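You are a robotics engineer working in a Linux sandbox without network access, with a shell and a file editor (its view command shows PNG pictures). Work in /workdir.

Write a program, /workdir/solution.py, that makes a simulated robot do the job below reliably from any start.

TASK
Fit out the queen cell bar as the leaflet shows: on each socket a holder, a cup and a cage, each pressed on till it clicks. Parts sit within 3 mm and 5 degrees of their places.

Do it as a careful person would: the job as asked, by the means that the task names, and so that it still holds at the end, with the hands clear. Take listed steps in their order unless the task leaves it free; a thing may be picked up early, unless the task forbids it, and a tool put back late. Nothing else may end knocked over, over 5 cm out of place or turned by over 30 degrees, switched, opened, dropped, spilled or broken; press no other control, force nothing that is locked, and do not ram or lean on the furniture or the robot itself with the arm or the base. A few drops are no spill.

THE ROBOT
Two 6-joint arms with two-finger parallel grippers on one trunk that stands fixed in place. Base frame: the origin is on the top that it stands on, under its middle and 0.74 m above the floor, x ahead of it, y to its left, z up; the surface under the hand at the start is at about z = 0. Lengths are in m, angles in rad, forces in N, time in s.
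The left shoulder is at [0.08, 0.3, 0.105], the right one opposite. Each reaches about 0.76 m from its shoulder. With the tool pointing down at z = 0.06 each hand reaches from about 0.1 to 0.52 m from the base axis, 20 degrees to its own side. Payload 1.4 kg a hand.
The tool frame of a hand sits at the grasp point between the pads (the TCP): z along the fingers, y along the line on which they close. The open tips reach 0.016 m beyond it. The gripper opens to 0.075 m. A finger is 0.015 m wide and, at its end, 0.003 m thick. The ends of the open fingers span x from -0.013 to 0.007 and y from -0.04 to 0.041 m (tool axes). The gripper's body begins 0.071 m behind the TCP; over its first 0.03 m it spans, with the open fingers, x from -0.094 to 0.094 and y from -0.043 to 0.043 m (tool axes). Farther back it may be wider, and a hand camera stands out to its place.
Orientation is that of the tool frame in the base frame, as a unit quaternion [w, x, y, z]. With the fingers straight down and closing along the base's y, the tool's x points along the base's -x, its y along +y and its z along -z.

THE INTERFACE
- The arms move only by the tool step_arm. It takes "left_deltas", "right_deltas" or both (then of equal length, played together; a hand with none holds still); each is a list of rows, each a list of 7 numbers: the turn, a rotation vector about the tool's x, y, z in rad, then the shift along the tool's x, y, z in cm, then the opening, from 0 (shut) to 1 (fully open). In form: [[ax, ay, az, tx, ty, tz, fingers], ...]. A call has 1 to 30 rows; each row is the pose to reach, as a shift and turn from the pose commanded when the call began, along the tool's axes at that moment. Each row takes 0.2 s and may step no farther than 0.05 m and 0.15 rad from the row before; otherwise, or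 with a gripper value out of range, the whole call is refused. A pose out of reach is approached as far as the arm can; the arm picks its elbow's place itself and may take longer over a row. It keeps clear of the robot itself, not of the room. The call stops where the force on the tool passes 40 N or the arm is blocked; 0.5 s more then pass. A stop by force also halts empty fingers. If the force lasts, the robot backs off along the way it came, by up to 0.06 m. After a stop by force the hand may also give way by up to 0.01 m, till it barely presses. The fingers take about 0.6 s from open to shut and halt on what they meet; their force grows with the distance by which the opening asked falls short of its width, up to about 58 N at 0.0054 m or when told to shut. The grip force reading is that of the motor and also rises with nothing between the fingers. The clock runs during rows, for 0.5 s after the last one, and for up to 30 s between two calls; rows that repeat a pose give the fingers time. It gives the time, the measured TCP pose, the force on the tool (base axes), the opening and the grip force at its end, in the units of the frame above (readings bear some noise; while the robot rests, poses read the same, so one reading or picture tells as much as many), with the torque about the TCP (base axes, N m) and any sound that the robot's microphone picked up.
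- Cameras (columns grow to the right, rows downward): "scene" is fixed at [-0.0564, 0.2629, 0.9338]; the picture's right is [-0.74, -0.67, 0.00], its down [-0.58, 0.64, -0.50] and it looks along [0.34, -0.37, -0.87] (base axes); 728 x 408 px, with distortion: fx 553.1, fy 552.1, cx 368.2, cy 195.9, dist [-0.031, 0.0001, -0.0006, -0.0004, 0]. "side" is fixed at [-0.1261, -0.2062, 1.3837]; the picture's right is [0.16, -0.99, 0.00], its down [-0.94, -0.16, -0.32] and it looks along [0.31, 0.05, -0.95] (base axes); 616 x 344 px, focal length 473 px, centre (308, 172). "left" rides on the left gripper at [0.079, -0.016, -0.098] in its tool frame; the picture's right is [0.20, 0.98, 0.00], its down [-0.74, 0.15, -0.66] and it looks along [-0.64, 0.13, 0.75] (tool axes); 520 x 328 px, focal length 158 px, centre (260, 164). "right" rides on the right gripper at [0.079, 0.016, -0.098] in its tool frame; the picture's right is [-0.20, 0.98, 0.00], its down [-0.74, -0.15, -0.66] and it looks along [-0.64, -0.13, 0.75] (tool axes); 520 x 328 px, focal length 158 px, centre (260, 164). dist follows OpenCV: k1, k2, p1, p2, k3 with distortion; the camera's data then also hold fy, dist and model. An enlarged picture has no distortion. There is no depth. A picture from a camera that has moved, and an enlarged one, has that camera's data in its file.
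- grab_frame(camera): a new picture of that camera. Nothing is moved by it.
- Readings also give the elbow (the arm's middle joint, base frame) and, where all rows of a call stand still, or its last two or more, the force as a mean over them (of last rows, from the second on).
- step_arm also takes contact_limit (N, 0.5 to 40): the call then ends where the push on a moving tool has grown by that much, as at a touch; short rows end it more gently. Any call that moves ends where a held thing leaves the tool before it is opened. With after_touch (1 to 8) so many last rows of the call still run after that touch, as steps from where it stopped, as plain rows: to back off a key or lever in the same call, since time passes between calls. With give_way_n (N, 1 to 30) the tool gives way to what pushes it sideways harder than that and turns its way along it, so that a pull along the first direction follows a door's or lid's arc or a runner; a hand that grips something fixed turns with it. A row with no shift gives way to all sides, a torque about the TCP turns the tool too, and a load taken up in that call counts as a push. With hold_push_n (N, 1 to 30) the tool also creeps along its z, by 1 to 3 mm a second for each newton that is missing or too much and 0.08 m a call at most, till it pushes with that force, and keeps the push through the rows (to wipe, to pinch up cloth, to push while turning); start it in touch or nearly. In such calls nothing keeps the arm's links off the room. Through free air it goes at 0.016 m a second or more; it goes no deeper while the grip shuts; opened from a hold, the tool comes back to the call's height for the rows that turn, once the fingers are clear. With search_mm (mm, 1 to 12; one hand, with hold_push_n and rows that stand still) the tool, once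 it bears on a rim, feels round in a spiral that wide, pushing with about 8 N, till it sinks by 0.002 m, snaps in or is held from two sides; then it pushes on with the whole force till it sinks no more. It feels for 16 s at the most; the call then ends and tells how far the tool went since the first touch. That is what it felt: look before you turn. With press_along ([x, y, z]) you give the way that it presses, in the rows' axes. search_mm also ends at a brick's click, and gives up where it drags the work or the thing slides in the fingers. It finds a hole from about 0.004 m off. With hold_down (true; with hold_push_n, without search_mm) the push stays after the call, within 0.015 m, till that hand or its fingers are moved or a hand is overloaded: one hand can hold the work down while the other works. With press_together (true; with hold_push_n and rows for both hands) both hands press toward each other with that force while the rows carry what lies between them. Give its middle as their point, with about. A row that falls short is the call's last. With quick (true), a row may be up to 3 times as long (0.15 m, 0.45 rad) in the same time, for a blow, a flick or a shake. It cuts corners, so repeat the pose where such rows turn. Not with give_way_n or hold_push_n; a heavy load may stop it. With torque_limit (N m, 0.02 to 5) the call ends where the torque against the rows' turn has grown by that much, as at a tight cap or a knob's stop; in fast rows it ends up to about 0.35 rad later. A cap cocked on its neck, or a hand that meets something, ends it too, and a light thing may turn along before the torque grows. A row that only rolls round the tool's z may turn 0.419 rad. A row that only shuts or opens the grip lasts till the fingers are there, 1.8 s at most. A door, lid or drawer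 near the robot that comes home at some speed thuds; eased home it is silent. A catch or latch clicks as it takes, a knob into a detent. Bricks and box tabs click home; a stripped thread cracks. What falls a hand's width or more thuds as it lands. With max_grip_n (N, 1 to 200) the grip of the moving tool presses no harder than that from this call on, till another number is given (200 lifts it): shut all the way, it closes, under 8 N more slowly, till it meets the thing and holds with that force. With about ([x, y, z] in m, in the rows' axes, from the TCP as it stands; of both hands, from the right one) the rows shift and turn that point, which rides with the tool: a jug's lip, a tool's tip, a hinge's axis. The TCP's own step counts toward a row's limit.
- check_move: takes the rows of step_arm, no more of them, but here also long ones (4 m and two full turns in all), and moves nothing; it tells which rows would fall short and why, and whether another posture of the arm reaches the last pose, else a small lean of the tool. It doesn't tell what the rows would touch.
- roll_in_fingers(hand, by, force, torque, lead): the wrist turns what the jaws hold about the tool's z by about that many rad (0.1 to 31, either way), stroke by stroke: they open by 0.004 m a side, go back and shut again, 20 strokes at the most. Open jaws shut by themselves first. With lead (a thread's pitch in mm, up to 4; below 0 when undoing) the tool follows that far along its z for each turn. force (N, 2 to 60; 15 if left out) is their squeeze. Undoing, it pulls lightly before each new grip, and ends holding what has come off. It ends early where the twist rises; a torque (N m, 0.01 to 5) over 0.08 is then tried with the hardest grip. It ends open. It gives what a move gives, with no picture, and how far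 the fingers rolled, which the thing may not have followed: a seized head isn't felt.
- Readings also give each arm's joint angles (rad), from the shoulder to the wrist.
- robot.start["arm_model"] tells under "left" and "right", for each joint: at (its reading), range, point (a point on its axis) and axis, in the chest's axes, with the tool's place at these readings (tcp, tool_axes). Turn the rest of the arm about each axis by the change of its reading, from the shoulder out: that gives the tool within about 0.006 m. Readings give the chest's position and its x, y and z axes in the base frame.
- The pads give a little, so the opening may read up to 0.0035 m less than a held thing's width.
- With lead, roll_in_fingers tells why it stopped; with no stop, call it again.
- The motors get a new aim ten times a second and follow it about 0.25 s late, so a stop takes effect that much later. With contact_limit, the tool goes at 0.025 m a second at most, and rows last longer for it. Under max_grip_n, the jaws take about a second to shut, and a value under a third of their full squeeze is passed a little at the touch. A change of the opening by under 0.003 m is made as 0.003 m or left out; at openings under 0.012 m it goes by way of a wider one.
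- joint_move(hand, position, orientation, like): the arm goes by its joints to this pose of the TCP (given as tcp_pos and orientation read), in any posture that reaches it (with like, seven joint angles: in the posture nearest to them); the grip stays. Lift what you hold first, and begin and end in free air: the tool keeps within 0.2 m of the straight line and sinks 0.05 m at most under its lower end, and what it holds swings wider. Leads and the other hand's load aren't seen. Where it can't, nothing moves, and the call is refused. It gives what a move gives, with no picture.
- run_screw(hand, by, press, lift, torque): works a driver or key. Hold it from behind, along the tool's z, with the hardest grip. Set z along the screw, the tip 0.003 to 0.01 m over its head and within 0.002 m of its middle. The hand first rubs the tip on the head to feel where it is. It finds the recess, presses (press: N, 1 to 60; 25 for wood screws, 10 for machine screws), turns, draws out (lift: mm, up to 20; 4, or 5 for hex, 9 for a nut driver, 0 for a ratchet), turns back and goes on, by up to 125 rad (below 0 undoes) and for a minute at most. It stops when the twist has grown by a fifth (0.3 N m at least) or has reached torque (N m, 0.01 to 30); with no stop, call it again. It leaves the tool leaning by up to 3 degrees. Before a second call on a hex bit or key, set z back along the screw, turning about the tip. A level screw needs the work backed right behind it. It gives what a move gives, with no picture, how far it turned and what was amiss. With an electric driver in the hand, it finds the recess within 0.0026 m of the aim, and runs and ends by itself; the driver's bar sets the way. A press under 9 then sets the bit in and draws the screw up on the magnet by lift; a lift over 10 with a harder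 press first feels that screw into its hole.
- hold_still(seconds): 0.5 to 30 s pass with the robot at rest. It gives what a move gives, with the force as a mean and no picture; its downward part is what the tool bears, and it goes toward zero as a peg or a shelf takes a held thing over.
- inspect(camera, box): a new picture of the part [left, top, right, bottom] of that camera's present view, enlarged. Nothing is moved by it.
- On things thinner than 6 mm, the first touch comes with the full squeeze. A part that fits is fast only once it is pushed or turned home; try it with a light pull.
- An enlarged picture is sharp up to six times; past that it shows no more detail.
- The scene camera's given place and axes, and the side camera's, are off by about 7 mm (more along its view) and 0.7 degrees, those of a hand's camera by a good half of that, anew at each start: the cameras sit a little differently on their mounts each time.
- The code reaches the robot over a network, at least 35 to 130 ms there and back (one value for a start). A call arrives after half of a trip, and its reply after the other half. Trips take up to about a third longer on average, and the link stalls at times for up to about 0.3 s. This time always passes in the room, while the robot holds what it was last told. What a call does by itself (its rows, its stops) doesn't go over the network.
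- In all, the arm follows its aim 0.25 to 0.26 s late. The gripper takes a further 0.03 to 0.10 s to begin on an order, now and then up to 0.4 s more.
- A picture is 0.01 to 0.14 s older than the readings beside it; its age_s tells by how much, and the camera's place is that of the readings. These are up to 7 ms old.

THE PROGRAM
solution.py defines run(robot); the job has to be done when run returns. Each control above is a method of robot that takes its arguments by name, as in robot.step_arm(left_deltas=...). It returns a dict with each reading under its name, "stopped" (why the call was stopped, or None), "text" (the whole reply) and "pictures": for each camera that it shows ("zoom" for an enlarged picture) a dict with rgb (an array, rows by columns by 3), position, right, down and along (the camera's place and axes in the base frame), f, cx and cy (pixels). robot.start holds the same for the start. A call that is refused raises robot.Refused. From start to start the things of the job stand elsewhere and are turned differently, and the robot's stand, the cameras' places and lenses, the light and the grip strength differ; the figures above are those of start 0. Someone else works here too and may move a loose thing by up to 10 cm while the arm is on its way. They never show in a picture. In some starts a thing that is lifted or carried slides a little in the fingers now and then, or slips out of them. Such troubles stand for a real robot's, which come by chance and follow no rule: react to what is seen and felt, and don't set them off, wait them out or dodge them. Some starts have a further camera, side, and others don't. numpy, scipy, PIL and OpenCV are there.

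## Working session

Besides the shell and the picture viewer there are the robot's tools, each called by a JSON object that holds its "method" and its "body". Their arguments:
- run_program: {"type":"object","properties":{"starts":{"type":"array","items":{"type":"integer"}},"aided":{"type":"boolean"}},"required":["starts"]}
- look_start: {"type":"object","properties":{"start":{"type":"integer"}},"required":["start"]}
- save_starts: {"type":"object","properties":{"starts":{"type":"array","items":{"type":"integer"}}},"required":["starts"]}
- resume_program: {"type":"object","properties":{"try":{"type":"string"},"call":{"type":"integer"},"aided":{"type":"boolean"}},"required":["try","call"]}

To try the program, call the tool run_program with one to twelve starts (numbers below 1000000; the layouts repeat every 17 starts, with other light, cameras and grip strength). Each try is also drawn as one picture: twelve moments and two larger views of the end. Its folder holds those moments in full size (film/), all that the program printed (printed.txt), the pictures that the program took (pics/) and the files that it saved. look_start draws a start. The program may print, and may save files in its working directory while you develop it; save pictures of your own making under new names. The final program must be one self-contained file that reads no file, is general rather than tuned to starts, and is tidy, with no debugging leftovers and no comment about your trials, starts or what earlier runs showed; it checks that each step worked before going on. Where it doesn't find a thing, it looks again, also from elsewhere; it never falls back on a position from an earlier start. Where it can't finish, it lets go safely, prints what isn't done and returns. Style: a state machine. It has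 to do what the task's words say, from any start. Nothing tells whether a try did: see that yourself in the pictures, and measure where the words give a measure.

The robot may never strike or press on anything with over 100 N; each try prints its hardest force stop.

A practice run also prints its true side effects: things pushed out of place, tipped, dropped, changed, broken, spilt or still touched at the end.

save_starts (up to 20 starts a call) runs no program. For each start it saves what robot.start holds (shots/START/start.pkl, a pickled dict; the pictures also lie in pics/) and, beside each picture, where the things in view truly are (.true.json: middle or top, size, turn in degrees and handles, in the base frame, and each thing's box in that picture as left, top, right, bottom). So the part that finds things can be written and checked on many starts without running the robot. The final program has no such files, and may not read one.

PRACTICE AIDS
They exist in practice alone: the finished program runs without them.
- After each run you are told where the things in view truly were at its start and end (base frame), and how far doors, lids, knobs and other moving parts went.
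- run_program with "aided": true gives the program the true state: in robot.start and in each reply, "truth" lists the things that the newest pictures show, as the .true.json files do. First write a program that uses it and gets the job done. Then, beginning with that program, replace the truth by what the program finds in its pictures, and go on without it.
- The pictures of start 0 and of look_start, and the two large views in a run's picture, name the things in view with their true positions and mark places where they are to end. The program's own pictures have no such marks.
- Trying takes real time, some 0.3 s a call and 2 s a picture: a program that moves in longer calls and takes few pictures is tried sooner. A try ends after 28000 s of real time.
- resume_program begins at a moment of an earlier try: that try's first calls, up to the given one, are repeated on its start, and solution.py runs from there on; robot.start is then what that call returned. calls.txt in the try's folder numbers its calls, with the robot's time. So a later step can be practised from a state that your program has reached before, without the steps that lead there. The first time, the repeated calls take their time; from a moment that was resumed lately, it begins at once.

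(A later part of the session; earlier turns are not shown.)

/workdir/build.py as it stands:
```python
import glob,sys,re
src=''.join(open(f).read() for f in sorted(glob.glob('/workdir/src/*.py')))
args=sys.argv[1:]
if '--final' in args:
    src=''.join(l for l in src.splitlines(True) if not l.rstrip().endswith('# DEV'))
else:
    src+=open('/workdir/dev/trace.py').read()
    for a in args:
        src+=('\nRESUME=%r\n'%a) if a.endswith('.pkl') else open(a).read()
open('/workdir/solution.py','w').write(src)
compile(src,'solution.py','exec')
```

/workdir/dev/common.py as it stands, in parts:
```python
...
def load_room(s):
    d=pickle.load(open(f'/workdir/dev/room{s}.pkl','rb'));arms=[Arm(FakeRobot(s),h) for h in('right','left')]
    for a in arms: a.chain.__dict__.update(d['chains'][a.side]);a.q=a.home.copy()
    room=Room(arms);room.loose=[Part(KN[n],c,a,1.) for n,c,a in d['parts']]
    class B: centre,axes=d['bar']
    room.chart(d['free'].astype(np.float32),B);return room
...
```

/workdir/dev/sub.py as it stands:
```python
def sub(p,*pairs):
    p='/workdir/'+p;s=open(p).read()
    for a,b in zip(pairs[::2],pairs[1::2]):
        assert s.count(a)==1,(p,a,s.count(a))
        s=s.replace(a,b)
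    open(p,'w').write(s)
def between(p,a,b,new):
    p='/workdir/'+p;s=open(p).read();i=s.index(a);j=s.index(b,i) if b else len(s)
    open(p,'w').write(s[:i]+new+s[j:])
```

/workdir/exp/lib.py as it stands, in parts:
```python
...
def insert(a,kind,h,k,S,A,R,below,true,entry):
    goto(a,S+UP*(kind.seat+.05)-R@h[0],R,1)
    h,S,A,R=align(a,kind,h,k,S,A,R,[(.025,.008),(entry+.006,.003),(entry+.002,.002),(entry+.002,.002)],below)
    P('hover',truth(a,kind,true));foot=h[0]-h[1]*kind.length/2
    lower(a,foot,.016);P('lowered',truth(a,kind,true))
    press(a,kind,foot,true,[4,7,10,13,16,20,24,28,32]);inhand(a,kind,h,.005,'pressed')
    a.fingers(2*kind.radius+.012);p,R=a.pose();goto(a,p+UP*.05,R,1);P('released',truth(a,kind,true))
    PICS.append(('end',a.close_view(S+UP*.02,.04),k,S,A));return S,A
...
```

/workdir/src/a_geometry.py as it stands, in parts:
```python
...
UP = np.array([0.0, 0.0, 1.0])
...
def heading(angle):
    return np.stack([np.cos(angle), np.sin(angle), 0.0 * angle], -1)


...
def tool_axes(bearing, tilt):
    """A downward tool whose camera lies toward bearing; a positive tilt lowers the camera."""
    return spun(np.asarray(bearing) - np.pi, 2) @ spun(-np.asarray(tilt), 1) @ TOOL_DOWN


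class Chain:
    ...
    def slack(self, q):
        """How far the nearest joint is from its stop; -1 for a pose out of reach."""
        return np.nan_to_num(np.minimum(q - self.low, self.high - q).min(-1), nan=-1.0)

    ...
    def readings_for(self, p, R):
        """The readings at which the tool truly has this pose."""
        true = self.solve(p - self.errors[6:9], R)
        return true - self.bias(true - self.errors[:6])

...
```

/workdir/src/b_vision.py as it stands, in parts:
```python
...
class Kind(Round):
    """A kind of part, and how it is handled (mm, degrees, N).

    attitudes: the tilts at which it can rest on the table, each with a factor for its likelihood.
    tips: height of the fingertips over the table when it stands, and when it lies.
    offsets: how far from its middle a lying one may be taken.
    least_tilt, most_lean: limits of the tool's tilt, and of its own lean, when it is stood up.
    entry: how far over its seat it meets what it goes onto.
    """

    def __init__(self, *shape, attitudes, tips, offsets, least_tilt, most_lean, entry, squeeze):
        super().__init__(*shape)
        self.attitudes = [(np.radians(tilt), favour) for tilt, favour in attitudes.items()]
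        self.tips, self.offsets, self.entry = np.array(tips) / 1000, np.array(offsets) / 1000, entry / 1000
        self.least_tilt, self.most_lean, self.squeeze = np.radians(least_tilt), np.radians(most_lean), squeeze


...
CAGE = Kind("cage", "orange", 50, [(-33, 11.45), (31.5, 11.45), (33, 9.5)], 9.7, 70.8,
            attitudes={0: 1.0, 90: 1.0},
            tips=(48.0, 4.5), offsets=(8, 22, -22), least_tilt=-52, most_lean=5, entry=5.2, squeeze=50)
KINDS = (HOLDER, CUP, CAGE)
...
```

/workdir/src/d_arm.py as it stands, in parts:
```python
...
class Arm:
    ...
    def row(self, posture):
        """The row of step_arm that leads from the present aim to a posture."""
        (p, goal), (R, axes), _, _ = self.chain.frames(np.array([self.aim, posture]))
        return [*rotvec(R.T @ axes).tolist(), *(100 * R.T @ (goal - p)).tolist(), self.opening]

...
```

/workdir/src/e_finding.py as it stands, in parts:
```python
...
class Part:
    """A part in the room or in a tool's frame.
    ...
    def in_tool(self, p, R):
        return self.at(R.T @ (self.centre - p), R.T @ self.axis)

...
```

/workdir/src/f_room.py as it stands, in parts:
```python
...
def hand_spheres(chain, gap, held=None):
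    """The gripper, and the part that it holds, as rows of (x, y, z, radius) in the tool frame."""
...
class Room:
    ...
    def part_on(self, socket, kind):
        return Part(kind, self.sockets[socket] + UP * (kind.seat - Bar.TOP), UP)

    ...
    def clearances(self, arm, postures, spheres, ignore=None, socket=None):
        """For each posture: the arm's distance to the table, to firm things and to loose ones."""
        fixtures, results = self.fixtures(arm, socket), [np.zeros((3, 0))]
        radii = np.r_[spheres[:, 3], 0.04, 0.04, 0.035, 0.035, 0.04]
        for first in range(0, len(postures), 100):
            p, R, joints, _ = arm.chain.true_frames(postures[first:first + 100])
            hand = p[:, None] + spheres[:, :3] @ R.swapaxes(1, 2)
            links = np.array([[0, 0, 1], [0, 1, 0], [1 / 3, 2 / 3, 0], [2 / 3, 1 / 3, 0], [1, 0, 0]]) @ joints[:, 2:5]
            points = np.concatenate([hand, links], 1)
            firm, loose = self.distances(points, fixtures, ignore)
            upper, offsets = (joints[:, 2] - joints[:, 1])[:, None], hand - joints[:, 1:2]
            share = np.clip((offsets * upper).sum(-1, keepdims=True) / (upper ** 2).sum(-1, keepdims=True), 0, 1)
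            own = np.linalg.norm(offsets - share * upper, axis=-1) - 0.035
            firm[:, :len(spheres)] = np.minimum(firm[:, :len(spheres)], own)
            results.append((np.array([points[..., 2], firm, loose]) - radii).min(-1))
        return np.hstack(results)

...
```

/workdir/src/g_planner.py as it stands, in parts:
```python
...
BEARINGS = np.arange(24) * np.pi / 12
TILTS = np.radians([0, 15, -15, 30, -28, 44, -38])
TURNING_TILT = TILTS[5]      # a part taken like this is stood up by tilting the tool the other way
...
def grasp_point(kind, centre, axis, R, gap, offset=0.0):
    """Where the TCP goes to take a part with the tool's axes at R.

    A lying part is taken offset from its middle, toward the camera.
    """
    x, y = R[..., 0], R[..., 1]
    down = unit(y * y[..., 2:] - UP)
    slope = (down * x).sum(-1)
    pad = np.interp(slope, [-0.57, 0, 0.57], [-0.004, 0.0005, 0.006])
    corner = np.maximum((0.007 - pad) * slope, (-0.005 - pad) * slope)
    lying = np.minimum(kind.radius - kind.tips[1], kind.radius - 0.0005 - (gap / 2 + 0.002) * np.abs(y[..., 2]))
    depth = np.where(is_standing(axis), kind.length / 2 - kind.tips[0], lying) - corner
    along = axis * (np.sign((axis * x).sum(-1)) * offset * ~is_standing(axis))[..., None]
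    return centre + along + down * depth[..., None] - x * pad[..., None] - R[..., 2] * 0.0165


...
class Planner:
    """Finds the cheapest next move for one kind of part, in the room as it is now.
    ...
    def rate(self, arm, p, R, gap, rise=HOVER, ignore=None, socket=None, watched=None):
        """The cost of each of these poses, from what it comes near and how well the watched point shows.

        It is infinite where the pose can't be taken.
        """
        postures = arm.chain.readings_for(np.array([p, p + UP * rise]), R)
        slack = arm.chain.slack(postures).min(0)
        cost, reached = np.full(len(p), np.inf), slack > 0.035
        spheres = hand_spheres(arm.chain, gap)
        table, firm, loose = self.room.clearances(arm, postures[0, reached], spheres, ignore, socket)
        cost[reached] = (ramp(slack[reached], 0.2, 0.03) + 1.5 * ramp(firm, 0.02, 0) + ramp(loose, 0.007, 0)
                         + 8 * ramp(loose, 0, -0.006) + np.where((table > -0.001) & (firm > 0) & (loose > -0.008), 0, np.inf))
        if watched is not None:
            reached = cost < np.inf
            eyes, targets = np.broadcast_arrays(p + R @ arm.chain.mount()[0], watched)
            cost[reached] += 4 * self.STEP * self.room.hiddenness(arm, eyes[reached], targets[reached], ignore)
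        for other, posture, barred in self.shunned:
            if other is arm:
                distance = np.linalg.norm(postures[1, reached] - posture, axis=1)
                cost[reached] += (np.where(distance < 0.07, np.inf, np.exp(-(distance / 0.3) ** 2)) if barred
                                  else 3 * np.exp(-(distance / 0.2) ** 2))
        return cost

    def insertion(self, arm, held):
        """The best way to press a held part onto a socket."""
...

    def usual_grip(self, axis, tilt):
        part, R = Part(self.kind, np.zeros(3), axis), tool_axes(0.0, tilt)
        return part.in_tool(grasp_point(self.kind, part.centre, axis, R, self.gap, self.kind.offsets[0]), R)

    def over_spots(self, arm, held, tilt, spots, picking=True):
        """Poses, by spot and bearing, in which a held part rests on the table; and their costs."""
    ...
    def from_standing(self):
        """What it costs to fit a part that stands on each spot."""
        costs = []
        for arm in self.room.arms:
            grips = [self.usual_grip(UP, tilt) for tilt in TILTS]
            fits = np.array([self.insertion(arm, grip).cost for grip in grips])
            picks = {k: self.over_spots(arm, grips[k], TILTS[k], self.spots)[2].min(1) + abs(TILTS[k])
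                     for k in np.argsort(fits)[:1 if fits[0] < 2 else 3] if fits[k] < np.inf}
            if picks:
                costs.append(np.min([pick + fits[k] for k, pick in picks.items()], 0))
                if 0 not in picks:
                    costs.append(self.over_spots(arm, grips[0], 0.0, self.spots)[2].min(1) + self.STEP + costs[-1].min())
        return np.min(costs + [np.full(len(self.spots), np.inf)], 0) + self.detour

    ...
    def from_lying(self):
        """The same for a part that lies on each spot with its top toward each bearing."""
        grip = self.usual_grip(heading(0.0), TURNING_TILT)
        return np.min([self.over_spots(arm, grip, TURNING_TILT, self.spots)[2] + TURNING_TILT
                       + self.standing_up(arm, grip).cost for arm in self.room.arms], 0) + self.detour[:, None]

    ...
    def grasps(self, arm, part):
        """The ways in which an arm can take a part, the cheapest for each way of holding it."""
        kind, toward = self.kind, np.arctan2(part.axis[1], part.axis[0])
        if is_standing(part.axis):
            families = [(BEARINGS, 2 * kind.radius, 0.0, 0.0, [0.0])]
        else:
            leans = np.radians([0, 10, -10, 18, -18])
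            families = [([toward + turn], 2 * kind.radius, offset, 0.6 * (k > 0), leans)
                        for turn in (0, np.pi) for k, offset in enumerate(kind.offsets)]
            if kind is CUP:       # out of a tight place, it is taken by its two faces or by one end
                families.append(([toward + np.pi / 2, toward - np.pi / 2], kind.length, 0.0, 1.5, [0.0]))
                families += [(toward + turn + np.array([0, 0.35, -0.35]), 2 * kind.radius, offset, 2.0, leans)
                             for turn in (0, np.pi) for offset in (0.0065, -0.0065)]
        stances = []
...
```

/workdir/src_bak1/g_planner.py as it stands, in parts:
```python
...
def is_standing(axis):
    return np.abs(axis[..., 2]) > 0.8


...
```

```bash
cd /workdir && python3 - <<'E'
import sys; sys.path.insert(0,'dev')
from sub import sub
sub('src/f_room.py',"""            own = np.linalg.norm(offsets - share * upper, axis=-1) - 0.035
""","""            own = np.linalg.norm(offsets - share * upper, axis=-1) - np.where(spheres[:, 0] > 0.04, 0.02, 0.035)
""")
sub('src/g_planner.py',"""        slack = arm.chain.slack(postures).min(0)
""","""        slack = (arm.chain.slack(postures) + [[0.0], [0.02]]).min(0)
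""")
E
cd dev && cat > t56.py <<'E'
from common import *
room=load_room(3);room.loose=[];arm=room.arms[0]
room.filled[:]=3;room.filled[3]=2
for tips in (.012,.03,.048):
    CAGE.tips[0]=tips;P=Planner(room,CAGE,[],np.zeros(5));row=[]
    for t in np.radians([-28,-15,0,15,30]):
        h=P.usual_grip(UP,t);R=tool_axes(BEARINGS,t);p=room.part_on(3,CAGE).centre-R@h.centre
        c=P.rate(arm,p,R,P.gap,.03,socket=3);k=c.argmin()
        q=arm.chain.readings_for(np.array([p[k],p[k]+UP*.03]),R[k]);cl=room.clearances(arm,q,hand_spheres(arm.chain,P.gap),None,3)[1]
        row.append('%4.1f/%3d s%.2f c%4.1f %4.1f n%d'%(c.min(),k*15,arm.chain.slack(q).min(),*(cl*1e3),(c<99).sum()) if c.min()<99 else ' '*28)
    print(tips,' | '.join(row))
E
python3 t56.py; python3 t10.py 3
```

```text
0.012  1.5/165 s0.06 c 8.7 -0.3 n1 |  1.5/165 s0.11 c 6.2 -0.5 n1 |                              |                              |                             
0.03                              |  2.2/165 s0.03 c 2.6 -4.1 n1 |                              |                              |                             
0.048                              |                              |  2.2/180 s0.03 c 3.1  5.3 n1 |  2.0/180 s0.08 c 1.2  8.0 n1 |                             
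  holder r p[343.   7.  19.] b315 t-15 l0 g36 c0.8 sNone -> r p[ 136. -344.   46.] b105 t-15 l0 g36 c3.4 s4 1 3 t0.8 0.6 0.1
  holder r p[219. 137.  20.] b0 t-15 l0 g36 c1.0 sNone -> r p[ 137. -286.   46.] b150 t-14 l0 g36 c3.7 s3 3 3 t0.7 0.5 0.1
  cup r p[ 225. -283.   25.] b195 t-15 l0 g24 c0.6 sNone -> r p[ 138. -286.   63.] b165 t-15 l0 g24 c3.8 s3 1 3 t0.7 0.6 0.0
  cage r p[ 250. -256.   64.] b75 t-0 l0 g35 c0.0 sNone -> r p[ 135. -341.  102.] b180 t-0 l0 g35 c2.2 s4 3 3 t0.1 0.1 0.0
  cage r p[ 250. -256.   64.] b75 t-0 l0 g35 c0.0 sNone -> r p[ 136. -285.  102.] b180 t-0 l0 g35 c2.2 s3 3 1 t0.0 0.2 0.0
3 ops 31 [3 3 3 3 3] t 28 route 1
```

```bash
cd /workdir && python3 - <<'E'
import sys; sys.path.insert(0,'dev')
from sub import sub
sub('src/b_vision.py',"""    offsets: how far from its middle a lying one may be taken.
""","""    offsets: how far from its middle a lying one may be taken; drops: how much lower a standing one.
""","""attitudes, tips, offsets, least_tilt, most_lean, entry, squeeze):""","""attitudes, tips, offsets, least_tilt, most_lean, entry, squeeze, drops=(0,)):""",
"""        self.tips, self.offsets, self.entry = np.array(tips) / 1000, np.array(offsets) / 1000, entry / 1000
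""","""        self.tips, self.offsets, self.drops, self.entry = (np.divide(mm, 1000) for mm in (tips, offsets, drops, entry))
""","""tips=(48.0, 4.5), offsets=(8, 22, -22), least_tilt=-52, most_lean=5, entry=5.2, squeeze=50)""",
"""tips=(48.0, 4.5), offsets=(8, 22, -22), drops=(0, 35), least_tilt=-52, most_lean=5, entry=5.2, squeeze=50)""")
sub('src/g_planner.py',"""    A lying part is taken offset from its middle, toward the camera.
""","""    The grip is offset from the usual one: toward the camera on a lying part, downward on a standing one.
""","""    along = axis * (np.sign((axis * x).sum(-1)) * offset * ~is_standing(axis))[..., None]
""","""    along = (-UP if is_standing(axis) else axis * np.sign(x @ axis)[..., None]) * np.asarray(offset)[..., None]
""","""    def usual_grip(self, axis, tilt):
        part, R = Part(self.kind, np.zeros(3), axis), tool_axes(0.0, tilt)
        return part.in_tool(grasp_point(self.kind, part.centre, axis, R, self.gap, self.kind.offsets[0]), R)
""","""    def grip(self, axis, tilt, offset):
        \"\"\"How a part sits in the tool that takes it so.\"\"\"
        part, R = Part(self.kind, np.zeros(3), axis), tool_axes(0.0, tilt)
        return part.in_tool(grasp_point(self.kind, part.centre, axis, R, self.gap, offset), R)
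""","""        costs = []
        for arm in self.room.arms:
            grips = [self.usual_grip(UP, tilt) for tilt in TILTS]
            fits = np.array([self.insertion(arm, grip).cost for grip in grips])
            picks = {k: self.over_spots(arm, grips[k], TILTS[k], self.spots)[2].min(1) + abs(TILTS[k])
""","""        costs, tilts = [], np.tile(TILTS, len(self.kind.drops))
        grips = [self.grip(UP, tilt, drop) for drop in self.kind.drops for tilt in TILTS]
        for arm in self.room.arms:
            fits = np.array([self.insertion(arm, grip).cost for grip in grips]) + np.arange(len(grips)) // len(TILTS)
            picks = {k: self.over_spots(arm, grips[k], tilts[k], self.spots)[2].min(1) + abs(tilts[k])
""","""        grip = self.usual_grip(heading(0.0), TURNING_TILT)
""","""        grip = self.grip(heading(0.0), TURNING_TILT, self.kind.offsets[0])
""","""            families = [(BEARINGS, 2 * kind.radius, 0.0, 0.0, [0.0])]
""","""            families = [(BEARINGS, 2 * kind.radius, drop, k, [0.0]) for k, drop in enumerate(kind.drops)]
""")
E
grep -n "grasp_point\|usual_grip" src/*.py; grep -n "def is_standing" -A4 src/*.py; cd dev; python3 t10.py 3 4 0
```

```text
src/g_planner.py:28:def grasp_point(kind, centre, axis, R, gap, offset=0.0):
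src/g_planner.py:112:        return part.in_tool(grasp_point(self.kind, part.centre, axis, R, self.gap, offset), R)
src/g_planner.py:211:                p = grasp_point(kind, part.centre, part.axis, R, gap, offset * ((tilt > 0.6) | (kind is CAGE or extra > 0)))
src/a_geometry.py:53:def is_standing(axis):
src/a_geometry.py-54-    return np.abs(axis[..., 2]) > 0.8
src/a_geometry.py-55-
src/a_geometry.py-56-
src/a_geometry.py-57-def frame_of(axis):
  holder r p[343.   7.  19.] b315 t-15 l0 g36 c0.8 sNone -> r p[ 136. -344.   46.] b105 t-15 l0 g36 c3.4 s4 1 3 t0.6 0.5 0.1
  holder r p[219. 137.  20.] b0 t-15 l0 g36 c1.0 sNone -> r p[ 137. -286.   46.] b150 t-14 l0 g36 c3.7 s3 3 3 t0.5 0.5 0.1
  cup r p[ 225. -283.   25.] b195 t-15 l0 g24 c0.6 sNone -> r p[ 138. -286.   63.] b165 t-15 l0 g24 c3.8 s3 1 3 t0.5 0.5 0.0
  cage r p[ 250. -256.   64.] b75 t-0 l0 g35 c0.0 sNone -> r p[ 135. -341.  102.] b180 t-0 l0 g35 c2.2 s4 3 3 t0.5 0.1 0.0
  cage r p[ 250. -256.   64.] b75 t-0 l0 g35 c0.0 sNone -> r p[ 136. -285.  102.] b180 t-0 l0 g35 c2.2 s3 3 1 t0.6 0.2 0.0
3 ops 31 [3 3 3 3 3] t 39 route 2
  holder r p[430.  60.  20.] b345 t-15 l0 g36 c1.3 sNone -> r p[ 222. -239.   46.] b180 t-15 l0 g36 c2.2 s3 1 3 t0.2 0.0 0.1
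4 ops 31 [3 3 3 3 3] t 25 route 3
0 ops 30 [3 3 3 3 3] t 18 route 2
```

```bash
cd /workdir && python3 build.py && python3 -c "import ast;ast.parse(open('solution.py').read())" && cat dev/trace.py dev/brief.sh && df -h /workdir | tail -1
```

```text
# ======== dev only
import os, pickle, time, resource, traceback
np.set_printoptions(precision=2, suppress=True, linewidth=220)
DEV = dict(calls=0, truth=None, n=0, offset=np.zeros(3), t0=time.time(), time=0)
def trace(*a): print(*[('%.4f' % x if isinstance(x, float) else x) for x in a], file=open('log.txt', 'a'))
def dev_call(arm, control, reply, heard):
    DEV['calls'] += 1; DEV['time'] = reply.get('time_s', DEV['time'])
    if reply.get('truth'): DEV['truth'] = reply['truth']; DEV['truth_call'] = DEV['calls']
    if heard or reply.get('stopped'): trace('  *', control, heard, reply.get('stopped'), reply.get(arm.side + '_force') if reply.get('stopped') else '')
def dev_truth(kind, near):
    T = [t for t in DEV['truth'] or [] if t['name'].endswith(kind.name)]
    if not T: return None
    t = min(T, key=lambda t: np.linalg.norm(np.array(t['centre']) - DEV['offset'] - near))
    return np.array(t['centre']), t['tilt']
def dev_tr(kind, near):
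    t = dev_truth(kind, near)
    return '' if t is None else 'TRUE-est %s tilt %d' % ((t[0] - DEV['offset'] - near) * 1e3, t[1])
def dev_state(job, state):
    if DEV['calls'] > CAP and state.__name__ == 'choose': job.visits['choose'] = 1000
    trace('[%s] call %d t %.0f cpu %.0f mem %.0f filled %s' % (state.__name__, DEV['calls'], DEV['time'], time.process_time(), resource.getrusage(0).ru_maxrss / 1e3, job.room.filled))
    if state.__name__ in ('choose',):
        os.makedirs('ck', exist_ok=True)
        pickle.dump((state.__name__, dev_pack(job), DEV), open('ck/%d.pkl' % DEV['calls'], 'wb'))
def dev_part(p): return p and (p.kind.name, p.centre, p.axis, p.evidence, p.tries)
def dev_unpart(p):
    q = Part({k.name: k for k in KINDS}[p[0]], *p[1:4]); q.tries = p[4].copy(); return q
def dev_pack(job):
    arms = [{k: (v.__dict__ if k == 'chain' else v) for k, v in a.__dict__.items() if k not in ('robot', 'lens')} for a in job.arms]
    return dict(arms=arms, arm=job.arms.index(job.arm), bar=job.bar and (job.bar.centre, job.bar.axes), free=None if job.free is None else np.packbits(job.free >= 0.5),
                loose=[dev_part(p) for p in job.room.loose], filled=job.room.filled, held=dev_part(job.held), retake=job.retake,
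                shunned=[(job.arms.index(a), q, b) for a, q, b in job.shunned], searched=job.searched, visits=job.visits)
def dev_unpack(job, d):
    KN = {k.name: k for k in KINDS}
    for a, x in zip(job.arms, d['arms']):
        x = dict(x); a.chain.__dict__.update(x.pop('chain')); a.__dict__.update(x)
    job.arm = job.arms[d['arm']]
    class B: centre, axes = d['bar']
    job.bar = B; job.free = np.unpackbits(d['free']).reshape(Plan.SHAPE).astype(np.float32)
    job.room.loose = [dev_unpart(p) for p in d['loose']]; job.room.filled = d['filled'].copy()
    job.held = d['held'] and dev_unpart(d['held']); job.retake = d.get('retake')
    job.shunned = [(job.arms[i], q, b) for i, q, b in d['shunned']]; job.searched = d['searched']; job.visits = d['visits']
    job.room.chart(job.free, job.bar)
def dev_view(v): return dict(pixels=cv2.imencode('.png', v.pixels)[1], white=v.white, f=v.f, centre=v.centre, q=v.q, lag=v.lag, gap=v.gap, side='right' if v.chain.given_mount[0][1] > 0 else 'left')
def dev_save(name, job, views):
    pickle.dump((dev_pack(job), [dev_view(v) for v in views]), open('%s%d.pkl' % (name, DEV['calls']), 'wb'))
def dev_survey(job):
    r = job.arm.robot.inspect(camera='scene', box=[0, 0, 728, 408]); DEV['calls'] += 1
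    DEV['truth'] = r.get('truth')
    if DEV['truth'] and not DEV['offset'].any():
        for _ in range(2): DEV['offset'] = DEV['offset'] + np.median([dev_truth(p.kind, p.centre)[0] - DEV['offset'] - p.centre for p in job.room.loose], 0) * [1, 1, 0]
    c = job.bar.centre + DEV['offset']
    DEV['bar'] = np.array([np.rint((c[0] - .135) / .05) * .05 + .135, np.rint((c[1] + .23) / .05) * .05 - .23, .024])
    trace('bar', job.bar.centre * 1e3, 'offset', DEV['offset'] * 1e3, 'true', DEV['bar'] * 1e3, Counter(p.kind.name for p in job.room.loose))
    for p in job.room.loose: trace('   ', p.kind.name, p.centre * 1e3, p.axis, 'ev %.2f' % p.evidence, dev_tr(p.kind, p.centre))
def dev_desc(st):
    x = st.R[:, 0]; y = st.R[:, 1]; b = np.cross(UP, y)
    return '%s p%s b%.0f t%.0f l%.0f g%.0f c%.1f s%s' % (st.arm.side[0], np.rint(st.p * 1e3), np.degrees(np.arctan2(b[1], b[0])) % 360, -np.degrees(np.arcsin(x[2])), np.degrees(np.arcsin(y[2])), st.gap * 1e3, st.cost, st.socket)
def dev_plan(job, part): trace('  PLAN', part.kind.name, part.centre * 1e3, part.axis, dev_desc(job.stance))
def dev_pic(job, tag, view, shape, centre, axes, blockers=(), extra=None):
    DEV['n'] += 1; os.makedirs('dbg', exist_ok=True)
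    name = shape and (shape.name if not isinstance(shape, Bar) else int(np.argmin(np.abs(Bar.SOCKETS - shape.origin))))
    d = dev_view(view); d.pop('pixels'); d['call'] = DEV['shot'].get(id(view), DEV['calls'])
    pickle.dump(dict(tag=tag, view=d, shape=name, centre=centre, axes=axes, blockers=[dev_part(b) for b in blockers], extra=extra, truth=DEV['truth'], offset=DEV['offset']), open('dbg/%04d.pkl' % DEV['n'], 'wb'))
    cv2.imwrite('dbg/%04d.png' % DEV['n'], view.pixels[:, :, ::-1])
    return '#%d' % DEV['n']
DEV['shot'] = {}
def dev_fit(job, tag, view, fit, blockers=()):
    n = dev_pic(job, tag, view, fit.shape, fit.centre, fit.axes, blockers)
    if tag == 'site': return trace('  site', n, 'sup %.2f n %d' % (fit.support, fit.count), fit.centre * 1e3, np.degrees(rotvec(fit.axes @ job.room.bar_axes.T)))
    c, a = view.tool.T @ (fit.centre - view.tcp), view.tool.T @ fit.axis
    trace('  ' + tag, n, 'sup %.2f n %d' % (fit.support, fit.count), fit.centre * 1e3, 'tool', c * 1e3, 'gamma %.1f side %.1f' % (np.degrees(np.arctan2(a[0], -a[2])), np.degrees(a[1])), 'gap %.1f' % (view.gap * 1e3), dev_tr(fit.shape, fit.centre))
def dev_pose(job):
    p = job.held.in_room(*job.arm.pose()); return p.centre, frame_of(p.axis)
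def dev_held(job, view):
    c, a = dev_pose(job); n = dev_pic(job, 'held', view, job.held.kind, c, a)
    trace('  held', n, 'like %.2f second %.2f slide %.1f' % tuple(DEV_H), 'swing %.2f %.2f %.1f' % tuple(DEV_S) if job.held.kind is CAGE else '', 'RETAKE' if job.retake else '', 'gap %.1f' % (view.gap * 1e3), dev_tr(job.held.kind, c))
def dev_seen(job, view, part, seen):
    p = seen or part
    n = dev_pic(job, 'seen' if seen else 'UNSEEN', view, p.kind, p.centre, frame_of(p.axis), extra=dev_part(part))
    face = DEV_H
    trace('  seen' if seen else '  UNSEEN', n, p.centre * 1e3, 'moved', (p.centre - part.centre) * 1e3, 'turned %.0f' % np.degrees(angle_between(p.axis, part.axis)), 'ev %.2f was %.2f' % (p.evidence, part.evidence), 'face', np.array(face), dev_tr(p.kind, p.centre))
def dev_miss(job, tag, miss, kind=None):
    kind = kind or job.held.kind
    seat = DEV['bar'] + job.room.bar_axes[:, 0].round() * Bar.SOCKETS[job.stance.socket] + UP * (kind.seat - Bar.TOP)
    t = dev_truth(kind, seat - DEV['offset'])
    est = ''
    if job.held:
        h = job.held.in_room(*job.arm.pose()); est = 'centre %s tilt %.1f' % ((h.centre - job.seat(kind) - UP * kind.length / 2) * 1e3, np.degrees(angle_between(h.axis, job.site[1][:, 2])))
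    trace('  >' + tag, kind.name, 'miss', miss * 1e3, est, 'cam', job.arm.pose()[1][:2, 0], '' if t is None else 'TRUE %s tilt %d' % ((t[0] - seat) * 1e3, t[1]))
def dev_look(job, tag):
    if not LOOK and tag not in ('on rim', 'no click'): return
    site = job.site; m = job.off_seat()
    job.measure_site(0.002)
    dev_miss(job, tag + ' by readings %s' % (m * 1e3), job.off_seat())
    job.site = site
LOOK = False
CAP = 5000
RESUME = None
def run(robot):
    if RESUME:
        robot.start = pickle.load(open(os.path.dirname(RESUME) + '/../start.pkl', 'rb'))
    else:
        pickle.dump(robot.start, open('start.pkl', 'wb'))
    job = Job(robot)
    try:
        if RESUME:
            name, d, dev = pickle.load(open(RESUME, 'rb')); DEV.update(dev); dev_unpack(job, d)
            job.survey = getattr(job, name)
        job.work()
    except Exception:
        trace(traceback.format_exc()); raise
    trace('END', job.room.filled, dict(job.visits), 'calls', DEV['calls'], 'real %.0f' % (time.time() - DEV['t0']))
    print('END', job.room.filled, dict(job.visits))
#!/bin/bash
# brief.sh log from to : compact view
sed -n "${2:-1},${3:-99999}p" $1 | grep -v '^  site\|^\[approach\|^\[choose\|^\[grasp\|^\[carry\|^    ' | sed 's/ cpu .*//; s/  */ /g; s/\[ /[/g; s/ \]/]/g' | cut -c1-${4:-170}
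/dev/vda        252G  6.4G   75G   8% /
```

{"method": "run_program", "body": {"starts": [1,2,3,6,7,8], "aided": true}}

```text
start 1: the program ran to its end; ended at 2660 s after 3214 calls; force stops 0; side effects: none; picture: runs/024_start1/film.png
truly, at the start (base frame, m): cup holder middle [0.233, 0.193, 0.008], turned 73.0 degrees; queen cell cup middle [0.394, 0.077, 0.006], turned -86.0 degrees; cell cage middle [0.284, -0.376, 0.012], turned -176.0 degrees; cup holder middle [0.285, 0.069, 0.008], turned -167.0 degrees; queen cell cup middle [0.523, 0.11, 0.006], turned -114.0 degrees; cell cage middle [0.325, -0.029, 0.012], turned -27.0 degrees; cup holder middle [0.317, -0.156, 0.008], turned -135.0 degrees; queen cell cup middle [0.41, -0.119, 0.006], turned 104.0 degrees; cell cage middle [0.417, -0.4, 0.012], turned 41.0 degrees; cup holder middle [0.346, 0.067, 0.008], turned -73.0 degrees; queen cell cup middle [0.275, -0.175, 0.006], turned -142.0 degrees; cell cage middle [0.286, -0.296, 0.033], turned -75.0 degrees; cup holder middle [0.454, -0.12, 0.008], turned 99.0 degrees; queen cell cup middle [0.397, -0.169, 0.006], turned 179.0 degrees; cell cage middle [0.284, -0.242, 0.011], turned -167.0 degrees; leaflet middle [0.601, -0.235, 0.133], turned -96.0 degrees
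truly, at the end (base frame, m): cup holder middle [0.235, -0.18, 0.035], turned -149.0 degrees; queen cell cup middle [0.235, -0.124, 0.045], turned 120.0 degrees; cell cage middle [0.235, -0.068, 0.071], turned -56.0 degrees; cup holder middle [0.235, -0.292, 0.035], turned -122.0 degrees; queen cell cup middle [0.235, -0.236, 0.045], turned 92.0 degrees; cell cage middle [0.235, -0.124, 0.071], turned -84.0 degrees; cup holder middle [0.235, -0.068, 0.035], turned -60.0 degrees; queen cell cup middle [0.235, -0.068, 0.045], turned 11.0 degrees; cell cage middle [0.235, -0.18, 0.071], turned 58.0 degrees; cup holder middle [0.235, -0.236, 0.035], turned 122.0 degrees; queen cell cup middle [0.235, -0.292, 0.045], turned -2.0 degrees; cell cage middle [0.235, -0.236, 0.071], turned -75.0 degrees; cup holder middle [0.235, -0.124, 0.035], turned 174.0 degrees; queen cell cup middle [0.235, -0.18, 0.045], turned -142.0 degrees; cell cage middle [0.235, -0.292, 0.071], turned 35.0 degrees; cell bar middle [0.235, -0.18, 0.024], turned -90.0 degrees
END [3 3 3 3 3] {'survey': 1, 'choose': 49, 'approach': 47, 'grasp': 38, 'carry': 40, 'align': 20, 'press': 20, 'release': 15, 'set_down': 20, 'search': 1, 'withdraw': 5, 'finish': 1}

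start 2: the program ran to its end; ended at 2642 s after 3290 calls; force stops 0; side effects: none; picture: runs/024_start2/film.png
truly, at the start (base frame, m): cup holder middle [0.377, 0.2, 0.008], turned 110.0 degrees; queen cell cup middle [0.112, -0.085, 0.006], turned -32.0 degrees; cell cage middle [0.289, -0.38, 0.011], turned 155.0 degrees; cup holder middle [0.404, 0.019, 0.008], turned 100.0 degrees; queen cell cup middle [0.435, -0.043, 0.006], turned -114.0 degrees; cell cage middle [0.464, -0.467, 0.012], turned 25.0 degrees; cup holder middle [0.444, -0.224, 0.008], turned 54.0 degrees; queen cell cup middle [0.361, 0.012, 0.006], turned 123.0 degrees; cell cage middle [0.256, -0.549, 0.012], turned -42.0 degrees; cup holder middle [0.307, -0.184, 0.008], turned -129.0 degrees; queen cell cup middle [0.42, -0.307, 0.006], turned -122.0 degrees; cell cage middle [0.159, -0.456, 0.012], turned 58.0 degrees; cup holder middle [0.38, -0.144, 0.008], turned 44.0 degrees; queen cell cup middle [0.298, -0.266, 0.006], turned 65.0 degrees; cell cage middle [0.338, -0.618, 0.012], turned 144.0 degrees; cell bar middle [0.235, -0.23, 0.024], turned -90.0 degrees
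truly, at the end (base frame, m): cup holder middle [0.235, -0.342, 0.035], turned -26.0 degrees; cell cage middle [0.235, -0.118, 0.071], turned 42.0 degrees; cup holder middle [0.235, -0.286, 0.035], turned 175.0 degrees; queen cell cup middle [0.235, -0.118, 0.045], turned 122.0 degrees; cell cage middle [0.235, -0.174, 0.071], turned -83.0 degrees; cup holder middle [0.235, -0.23, 0.035], turned 144.0 degrees; queen cell cup middle [0.235, -0.174, 0.045], turned -170.0 degrees; cell cage middle [0.235, -0.23, 0.071], turned 120.0 degrees; cup holder middle [0.235, -0.118, 0.035], turned -39.0 degrees; queen cell cup middle [0.235, -0.286, 0.045], turned 55.0 degrees; cell cage middle [0.235, -0.286, 0.071], turned -113.0 degrees; cup holder middle [0.235, -0.174, 0.035], turned 119.0 degrees; queen cell cup middle [0.235, -0.23, 0.045], turned 117.0 degrees; cell cage middle [0.235, -0.342, 0.071], turned 125.0 degrees; cell bar middle [0.235, -0.23, 0.024], turned -90.0 degrees; leaflet middle [0.593, -0.168, 0.133], turned -86.0 degrees
END [3 3 3 3 3] {'survey': 1, 'choose': 45, 'approach': 44, 'grasp': 38, 'carry': 41, 'align': 23, 'press': 23, 'release': 15, 'set_down': 18, 'withdraw': 8, 'finish': 1}

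start 3: the program ran to its end; ended at 4241 s after 5154 calls; force stops 1, the hardest at 40 N; side effects: none; picture: runs/024_start3/film.png
truly, at the start (base frame, m): cup holder middle [0.245, -0.131, 0.008], turned -51.0 degrees; queen cell cup middle [0.267, 0.168, 0.006], turned -71.0 degrees; cell cage middle [0.32, -0.283, 0.012], turned 78.0 degrees; cup holder middle [0.098, 0.095, 0.008], turned 142.0 degrees; queen cell cup middle [0.324, 0.047, 0.006], turned -163.0 degrees; cell cage middle [0.239, -0.062, 0.012], turned -91.0 degrees; cup holder middle [0.345, 0.005, 0.008], turned 62.0 degrees; queen cell cup middle [0.283, 0.001, 0.006], turned 133.0 degrees; cell cage middle [0.195, -0.383, 0.011], turned -32.0 degrees; cup holder middle [0.221, 0.136, 0.008], turned 175.0 degrees; queen cell cup middle [0.334, -0.364, 0.006], turned -117.0 degrees; cell cage middle [0.119, -0.488, 0.012], turned 138.0 degrees; cup holder middle [0.271, -0.177, 0.008], turned -172.0 degrees; queen cell cup middle [0.323, 0.169, 0.006], turned -37.0 degrees; cell cage middle [0.12, -0.586, 0.012], turned 168.0 degrees; enamel mug middle [0.56, 0.27, 0.04], turned -60.0 degrees
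truly, at the end (base frame, m): cup holder middle [0.135, -0.174, 0.035], turned 9.0 degrees; queen cell cup middle [0.135, -0.174, 0.045], turned -88.0 degrees; cell cage middle [0.135, -0.118, 0.071], turned -58.0 degrees; cup holder middle [0.135, -0.23, 0.035], turned 157.0 degrees; cell cage middle [0.135, -0.174, 0.071], turned -78.0 degrees; cup holder middle [0.135, -0.342, 0.035], turned -149.0 degrees; queen cell cup middle [0.135, -0.23, 0.045], turned -177.0 degrees; cell cage middle [0.195, -0.383, 0.011], turned -32.0 degrees; cup holder middle [0.135, -0.286, 0.035], turned -28.0 degrees; cell cage middle [0.378, -0.028, 0.012], turned -148.0 degrees; cup holder middle [0.135, -0.118, 0.035], turned -97.0 degrees; queen cell cup middle [0.135, -0.118, 0.045], turned 166.0 degrees; cell cage middle [0.135, -0.342, 0.071], turned 110.0 degrees; cell bar middle [0.135, -0.23, 0.024], turned -90.0 degrees; leaflet middle [0.511, -0.122, 0.133], turned -82.0 degrees; enamel mug middle [0.56, 0.27, 0.04], turned -60.0 degrees
Not done: no cage on sockets [3, 4].
END [3 3 2 2 3] {'survey': 1, 'choose': 1001, 'approach': 60, 'grasp': 51, 'carry': 121, 'align': 41, 'press': 26, 'release': 13, 'withdraw': 17, 'set_down': 36, 'recover': 20, 'search': 3}

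start 6: the program ran to its end; ended at 2376 s after 2930 calls; force stops 0; side effects: none; picture: runs/024_start6/film.png
truly, at the start (base frame, m): cup holder middle [0.335, 0.001, 0.008], turned 28.0 degrees; queen cell cup middle [0.321, 0.116, 0.006], turned -58.0 degrees; cell cage middle [0.412, -0.149, 0.012], turned -57.0 degrees; cup holder middle [0.175, 0.134, 0.008], turned 75.0 degrees; queen cell cup middle [0.402, -0.073, 0.006], turned -141.0 degrees; cell cage middle [0.321, -0.21, 0.012], turned -62.0 degrees; cup holder middle [0.121, 0.075, 0.008], turned -50.0 degrees; queen cell cup middle [0.432, 0.165, 0.006], turned 156.0 degrees; cell cage middle [0.41, -0.565, 0.012], turned -29.0 degrees; cup holder middle [0.401, -0.207, 0.008], turned -45.0 degrees; queen cell cup middle [0.449, 0.078, 0.006], turned -71.0 degrees; cell cage middle [0.455, -0.425, 0.012], turned -2.0 degrees; cup holder middle [0.422, -0.305, 0.008], turned -36.0 degrees; queen cell cup middle [0.288, -0.287, 0.006], turned 2.0 degrees; cell cage middle [0.399, -0.378, 0.011], turned -63.0 degrees; cell bar middle [0.235, -0.18, 0.024], turned -90.0 degrees
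truly, at the end (base frame, m): cup holder middle [0.235, -0.124, 0.035], turned 88.0 degrees; queen cell cup middle [0.235, -0.124, 0.045], turned 121.0 degrees; cell cage middle [0.235, -0.068, 0.071], turned -47.0 degrees; cup holder middle [0.235, -0.292, 0.035], turned -105.0 degrees; cell cage middle [0.235, -0.124, 0.071], turned -30.0 degrees; cup holder middle [0.235, -0.236, 0.035], turned -34.0 degrees; queen cell cup middle [0.235, -0.236, 0.045], turned -60.0 degrees; cell cage middle [0.235, -0.18, 0.071], turned 91.0 degrees; cup holder middle [0.235, -0.18, 0.035], turned 45.0 degrees; queen cell cup middle [0.235, -0.068, 0.045], turned 107.0 degrees; cell cage middle [0.235, -0.236, 0.071], turned 87.0 degrees; cup holder middle [0.235, -0.068, 0.035], turned 70.0 degrees; queen cell cup middle [0.235, -0.292, 0.045], turned -57.0 degrees; cell cage middle [0.235, -0.292, 0.071], turned -61.0 degrees; cell bar middle [0.235, -0.18, 0.024], turned -90.0 degrees; leaflet middle [0.609, -0.185, 0.133], turned -84.0 degrees
END [3 3 3 3 3] {'survey': 1, 'choose': 51, 'approach': 46, 'grasp': 36, 'carry': 38, 'align': 18, 'press': 18, 'release': 15, 'set_down': 19, 'withdraw': 3, 'finish': 1}

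start 7: the program ran to its end; ended at 2109 s after 2856 calls; force stops 0; side effects: none; picture: runs/024_start7/film.png
truly, at the start (base frame, m): cup holder middle [0.405, 0.297, 0.008], turned 111.0 degrees; queen cell cup middle [0.431, 0.208, 0.006], turned 27.0 degrees; cell cage middle [0.14, 0.043, 0.012], turned 57.0 degrees; cup holder middle [0.459, 0.375, 0.008], turned -51.0 degrees; queen cell cup middle [0.339, 0.537, 0.006], turned 94.0 degrees; cell cage middle [0.357, 0.17, 0.012], turned -173.0 degrees; cup holder middle [0.46, 0.458, 0.008], turned -165.0 degrees; queen cell cup middle [0.289, 0.167, 0.006], turned -176.0 degrees; cell cage middle [0.284, -0.001, 0.011], turned 166.0 degrees; cup holder middle [0.45, 0.54, 0.008], turned 21.0 degrees; queen cell cup middle [0.263, 0.552, 0.006], turned -127.0 degrees; cell cage middle [0.136, -0.147, 0.012], turned -125.0 degrees; cup holder middle [0.336, 0.259, 0.008], turned -122.0 degrees; queen cell cup middle [0.303, 0.104, 0.006], turned 57.0 degrees; cell cage middle [0.398, -0.222, 0.012], turned 108.0 degrees; cell bar middle [0.235, 0.17, 0.024], turned -90.0 degrees
truly, at the end (base frame, m): cup holder middle [0.235, 0.226, 0.035], turned -143.0 degrees; queen cell cup middle [0.523, 0.227, 0.007], turned 163.0 degrees; cell cage middle [0.14, 0.043, 0.012], turned 57.0 degrees; cup holder middle [0.235, 0.17, 0.035], turned 40.0 degrees; queen cell cup middle [0.235, 0.282, 0.045], turned -148.0 degrees; cell cage middle [0.357, 0.17, 0.012], turned -173.0 degrees; cup holder middle [0.235, 0.114, 0.035], turned -91.0 degrees; queen cell cup middle [0.235, 0.17, 0.045], turned -177.0 degrees; cell cage middle [0.284, -0.001, 0.011], turned 166.0 degrees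; cup holder middle [0.235, 0.058, 0.035], turned -115.0 degrees; queen cell cup middle [0.235, 0.226, 0.045], turned -165.0 degrees; cell cage middle [0.136, -0.147, 0.012], turned -125.0 degrees; cup holder middle [0.235, 0.282, 0.035], turned -17.0 degrees; queen cell cup middle [0.235, 0.114, 0.045], turned 148.0 degrees; cell cage middle [0.398, -0.222, 0.012], turned 108.0 degrees; cell bar middle [0.235, 0.17, 0.024], turned -90.0 degrees
Not done: no cup on sockets [5].
Not done: no cage on sockets [1, 2, 3, 4, 5].
END [2 2 2 2 1] {'survey': 1, 'choose': 45, 'approach': 32, 'grasp': 17, 'carry': 16, 'align': 9, 'press': 9, 'release': 9, 'set_down': 7, 'recover': 1, 'search': 13}

start 8: the program ran to its end; ended at 2880 s after 3471 calls; force stops 0; side effects: none; picture: runs/024_start8/film.png
truly, at the start (base frame, m): cup holder middle [0.303, -0.043, 0.008], turned 20.0 degrees; queen cell cup middle [0.44, 0.034, 0.006], turned 155.0 degrees; cell cage middle [0.162, -0.269, 0.012], turned -12.0 degrees; cup holder middle [0.157, 0.237, 0.008], turned 109.0 degrees; queen cell cup middle [0.259, 0.216, 0.006], turned -139.0 degrees; cell cage middle [0.264, -0.27, 0.012], turned -104.0 degrees; cup holder middle [0.463, 0.238, 0.008], turned 39.0 degrees; queen cell cup middle [0.327, 0.192, 0.006], turned -79.0 degrees; cell cage middle [0.436, -0.146, 0.012], turned 168.0 degrees; cup holder middle [0.409, -0.267, 0.008], turned 85.0 degrees; queen cell cup middle [0.413, 0.348, 0.006], turned 170.0 degrees; cell cage middle [0.346, 0.022, 0.012], turned -94.0 degrees; cup holder middle [0.315, 0.335, 0.008], turned 59.0 degrees; queen cell cup middle [0.449, -0.007, 0.006], turned 64.0 degrees; cell cage middle [0.248, -0.42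, 0.012], turned -107.0 degrees; leaflet middle [0.605, 0.065, 0.133], turned -94.0 degrees
truly, at the end (base frame, m): cup holder middle [0.235, -0.03, 0.035], turned 80.0 degrees; queen cell cup middle [0.235, 0.082, 0.045], turned 142.0 degrees; cell cage middle [0.235, 0.082, 0.071], turned 60.0 degrees; cup holder middle [0.235, -0.086, 0.035], turned 94.0 degrees; queen cell cup middle [0.235, 0.026, 0.045], turned 161.0 degrees; cell cage middle [0.235, 0.026, 0.071], turned -6.0 degrees; cup holder middle [0.235, -0.142, 0.035], turned -170.0 degrees; queen cell cup middle [0.235, -0.03, 0.045], turned 124.0 degrees; cell cage middle [0.235, -0.03, 0.071], turned -143.0 degrees; cup holder middle [0.235, 0.026, 0.035], turned -170.0 degrees; queen cell cup middle [0.235, -0.142, 0.045], turned 132.0 degrees; cell cage middle [0.235, -0.086, 0.071], turned 45.0 degrees; cup holder middle [0.235, 0.082, 0.035], turned 161.0 degrees; queen cell cup middle [0.235, -0.086, 0.045], turned 175.0 degrees; cell cage middle [0.235, -0.142, 0.071], turned -52.0 degrees; cell bar middle [0.235, -0.03, 0.024], turned -90.0 degrees
END [3 3 3 3 3] {'survey': 1, 'choose': 45, 'approach': 43, 'grasp': 33, 'carry': 40, 'align': 24, 'press': 19, 'release': 15, 'withdraw': 9, 'set_down': 16, 'search': 1, 'recover': 1, 'finish': 1}
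```

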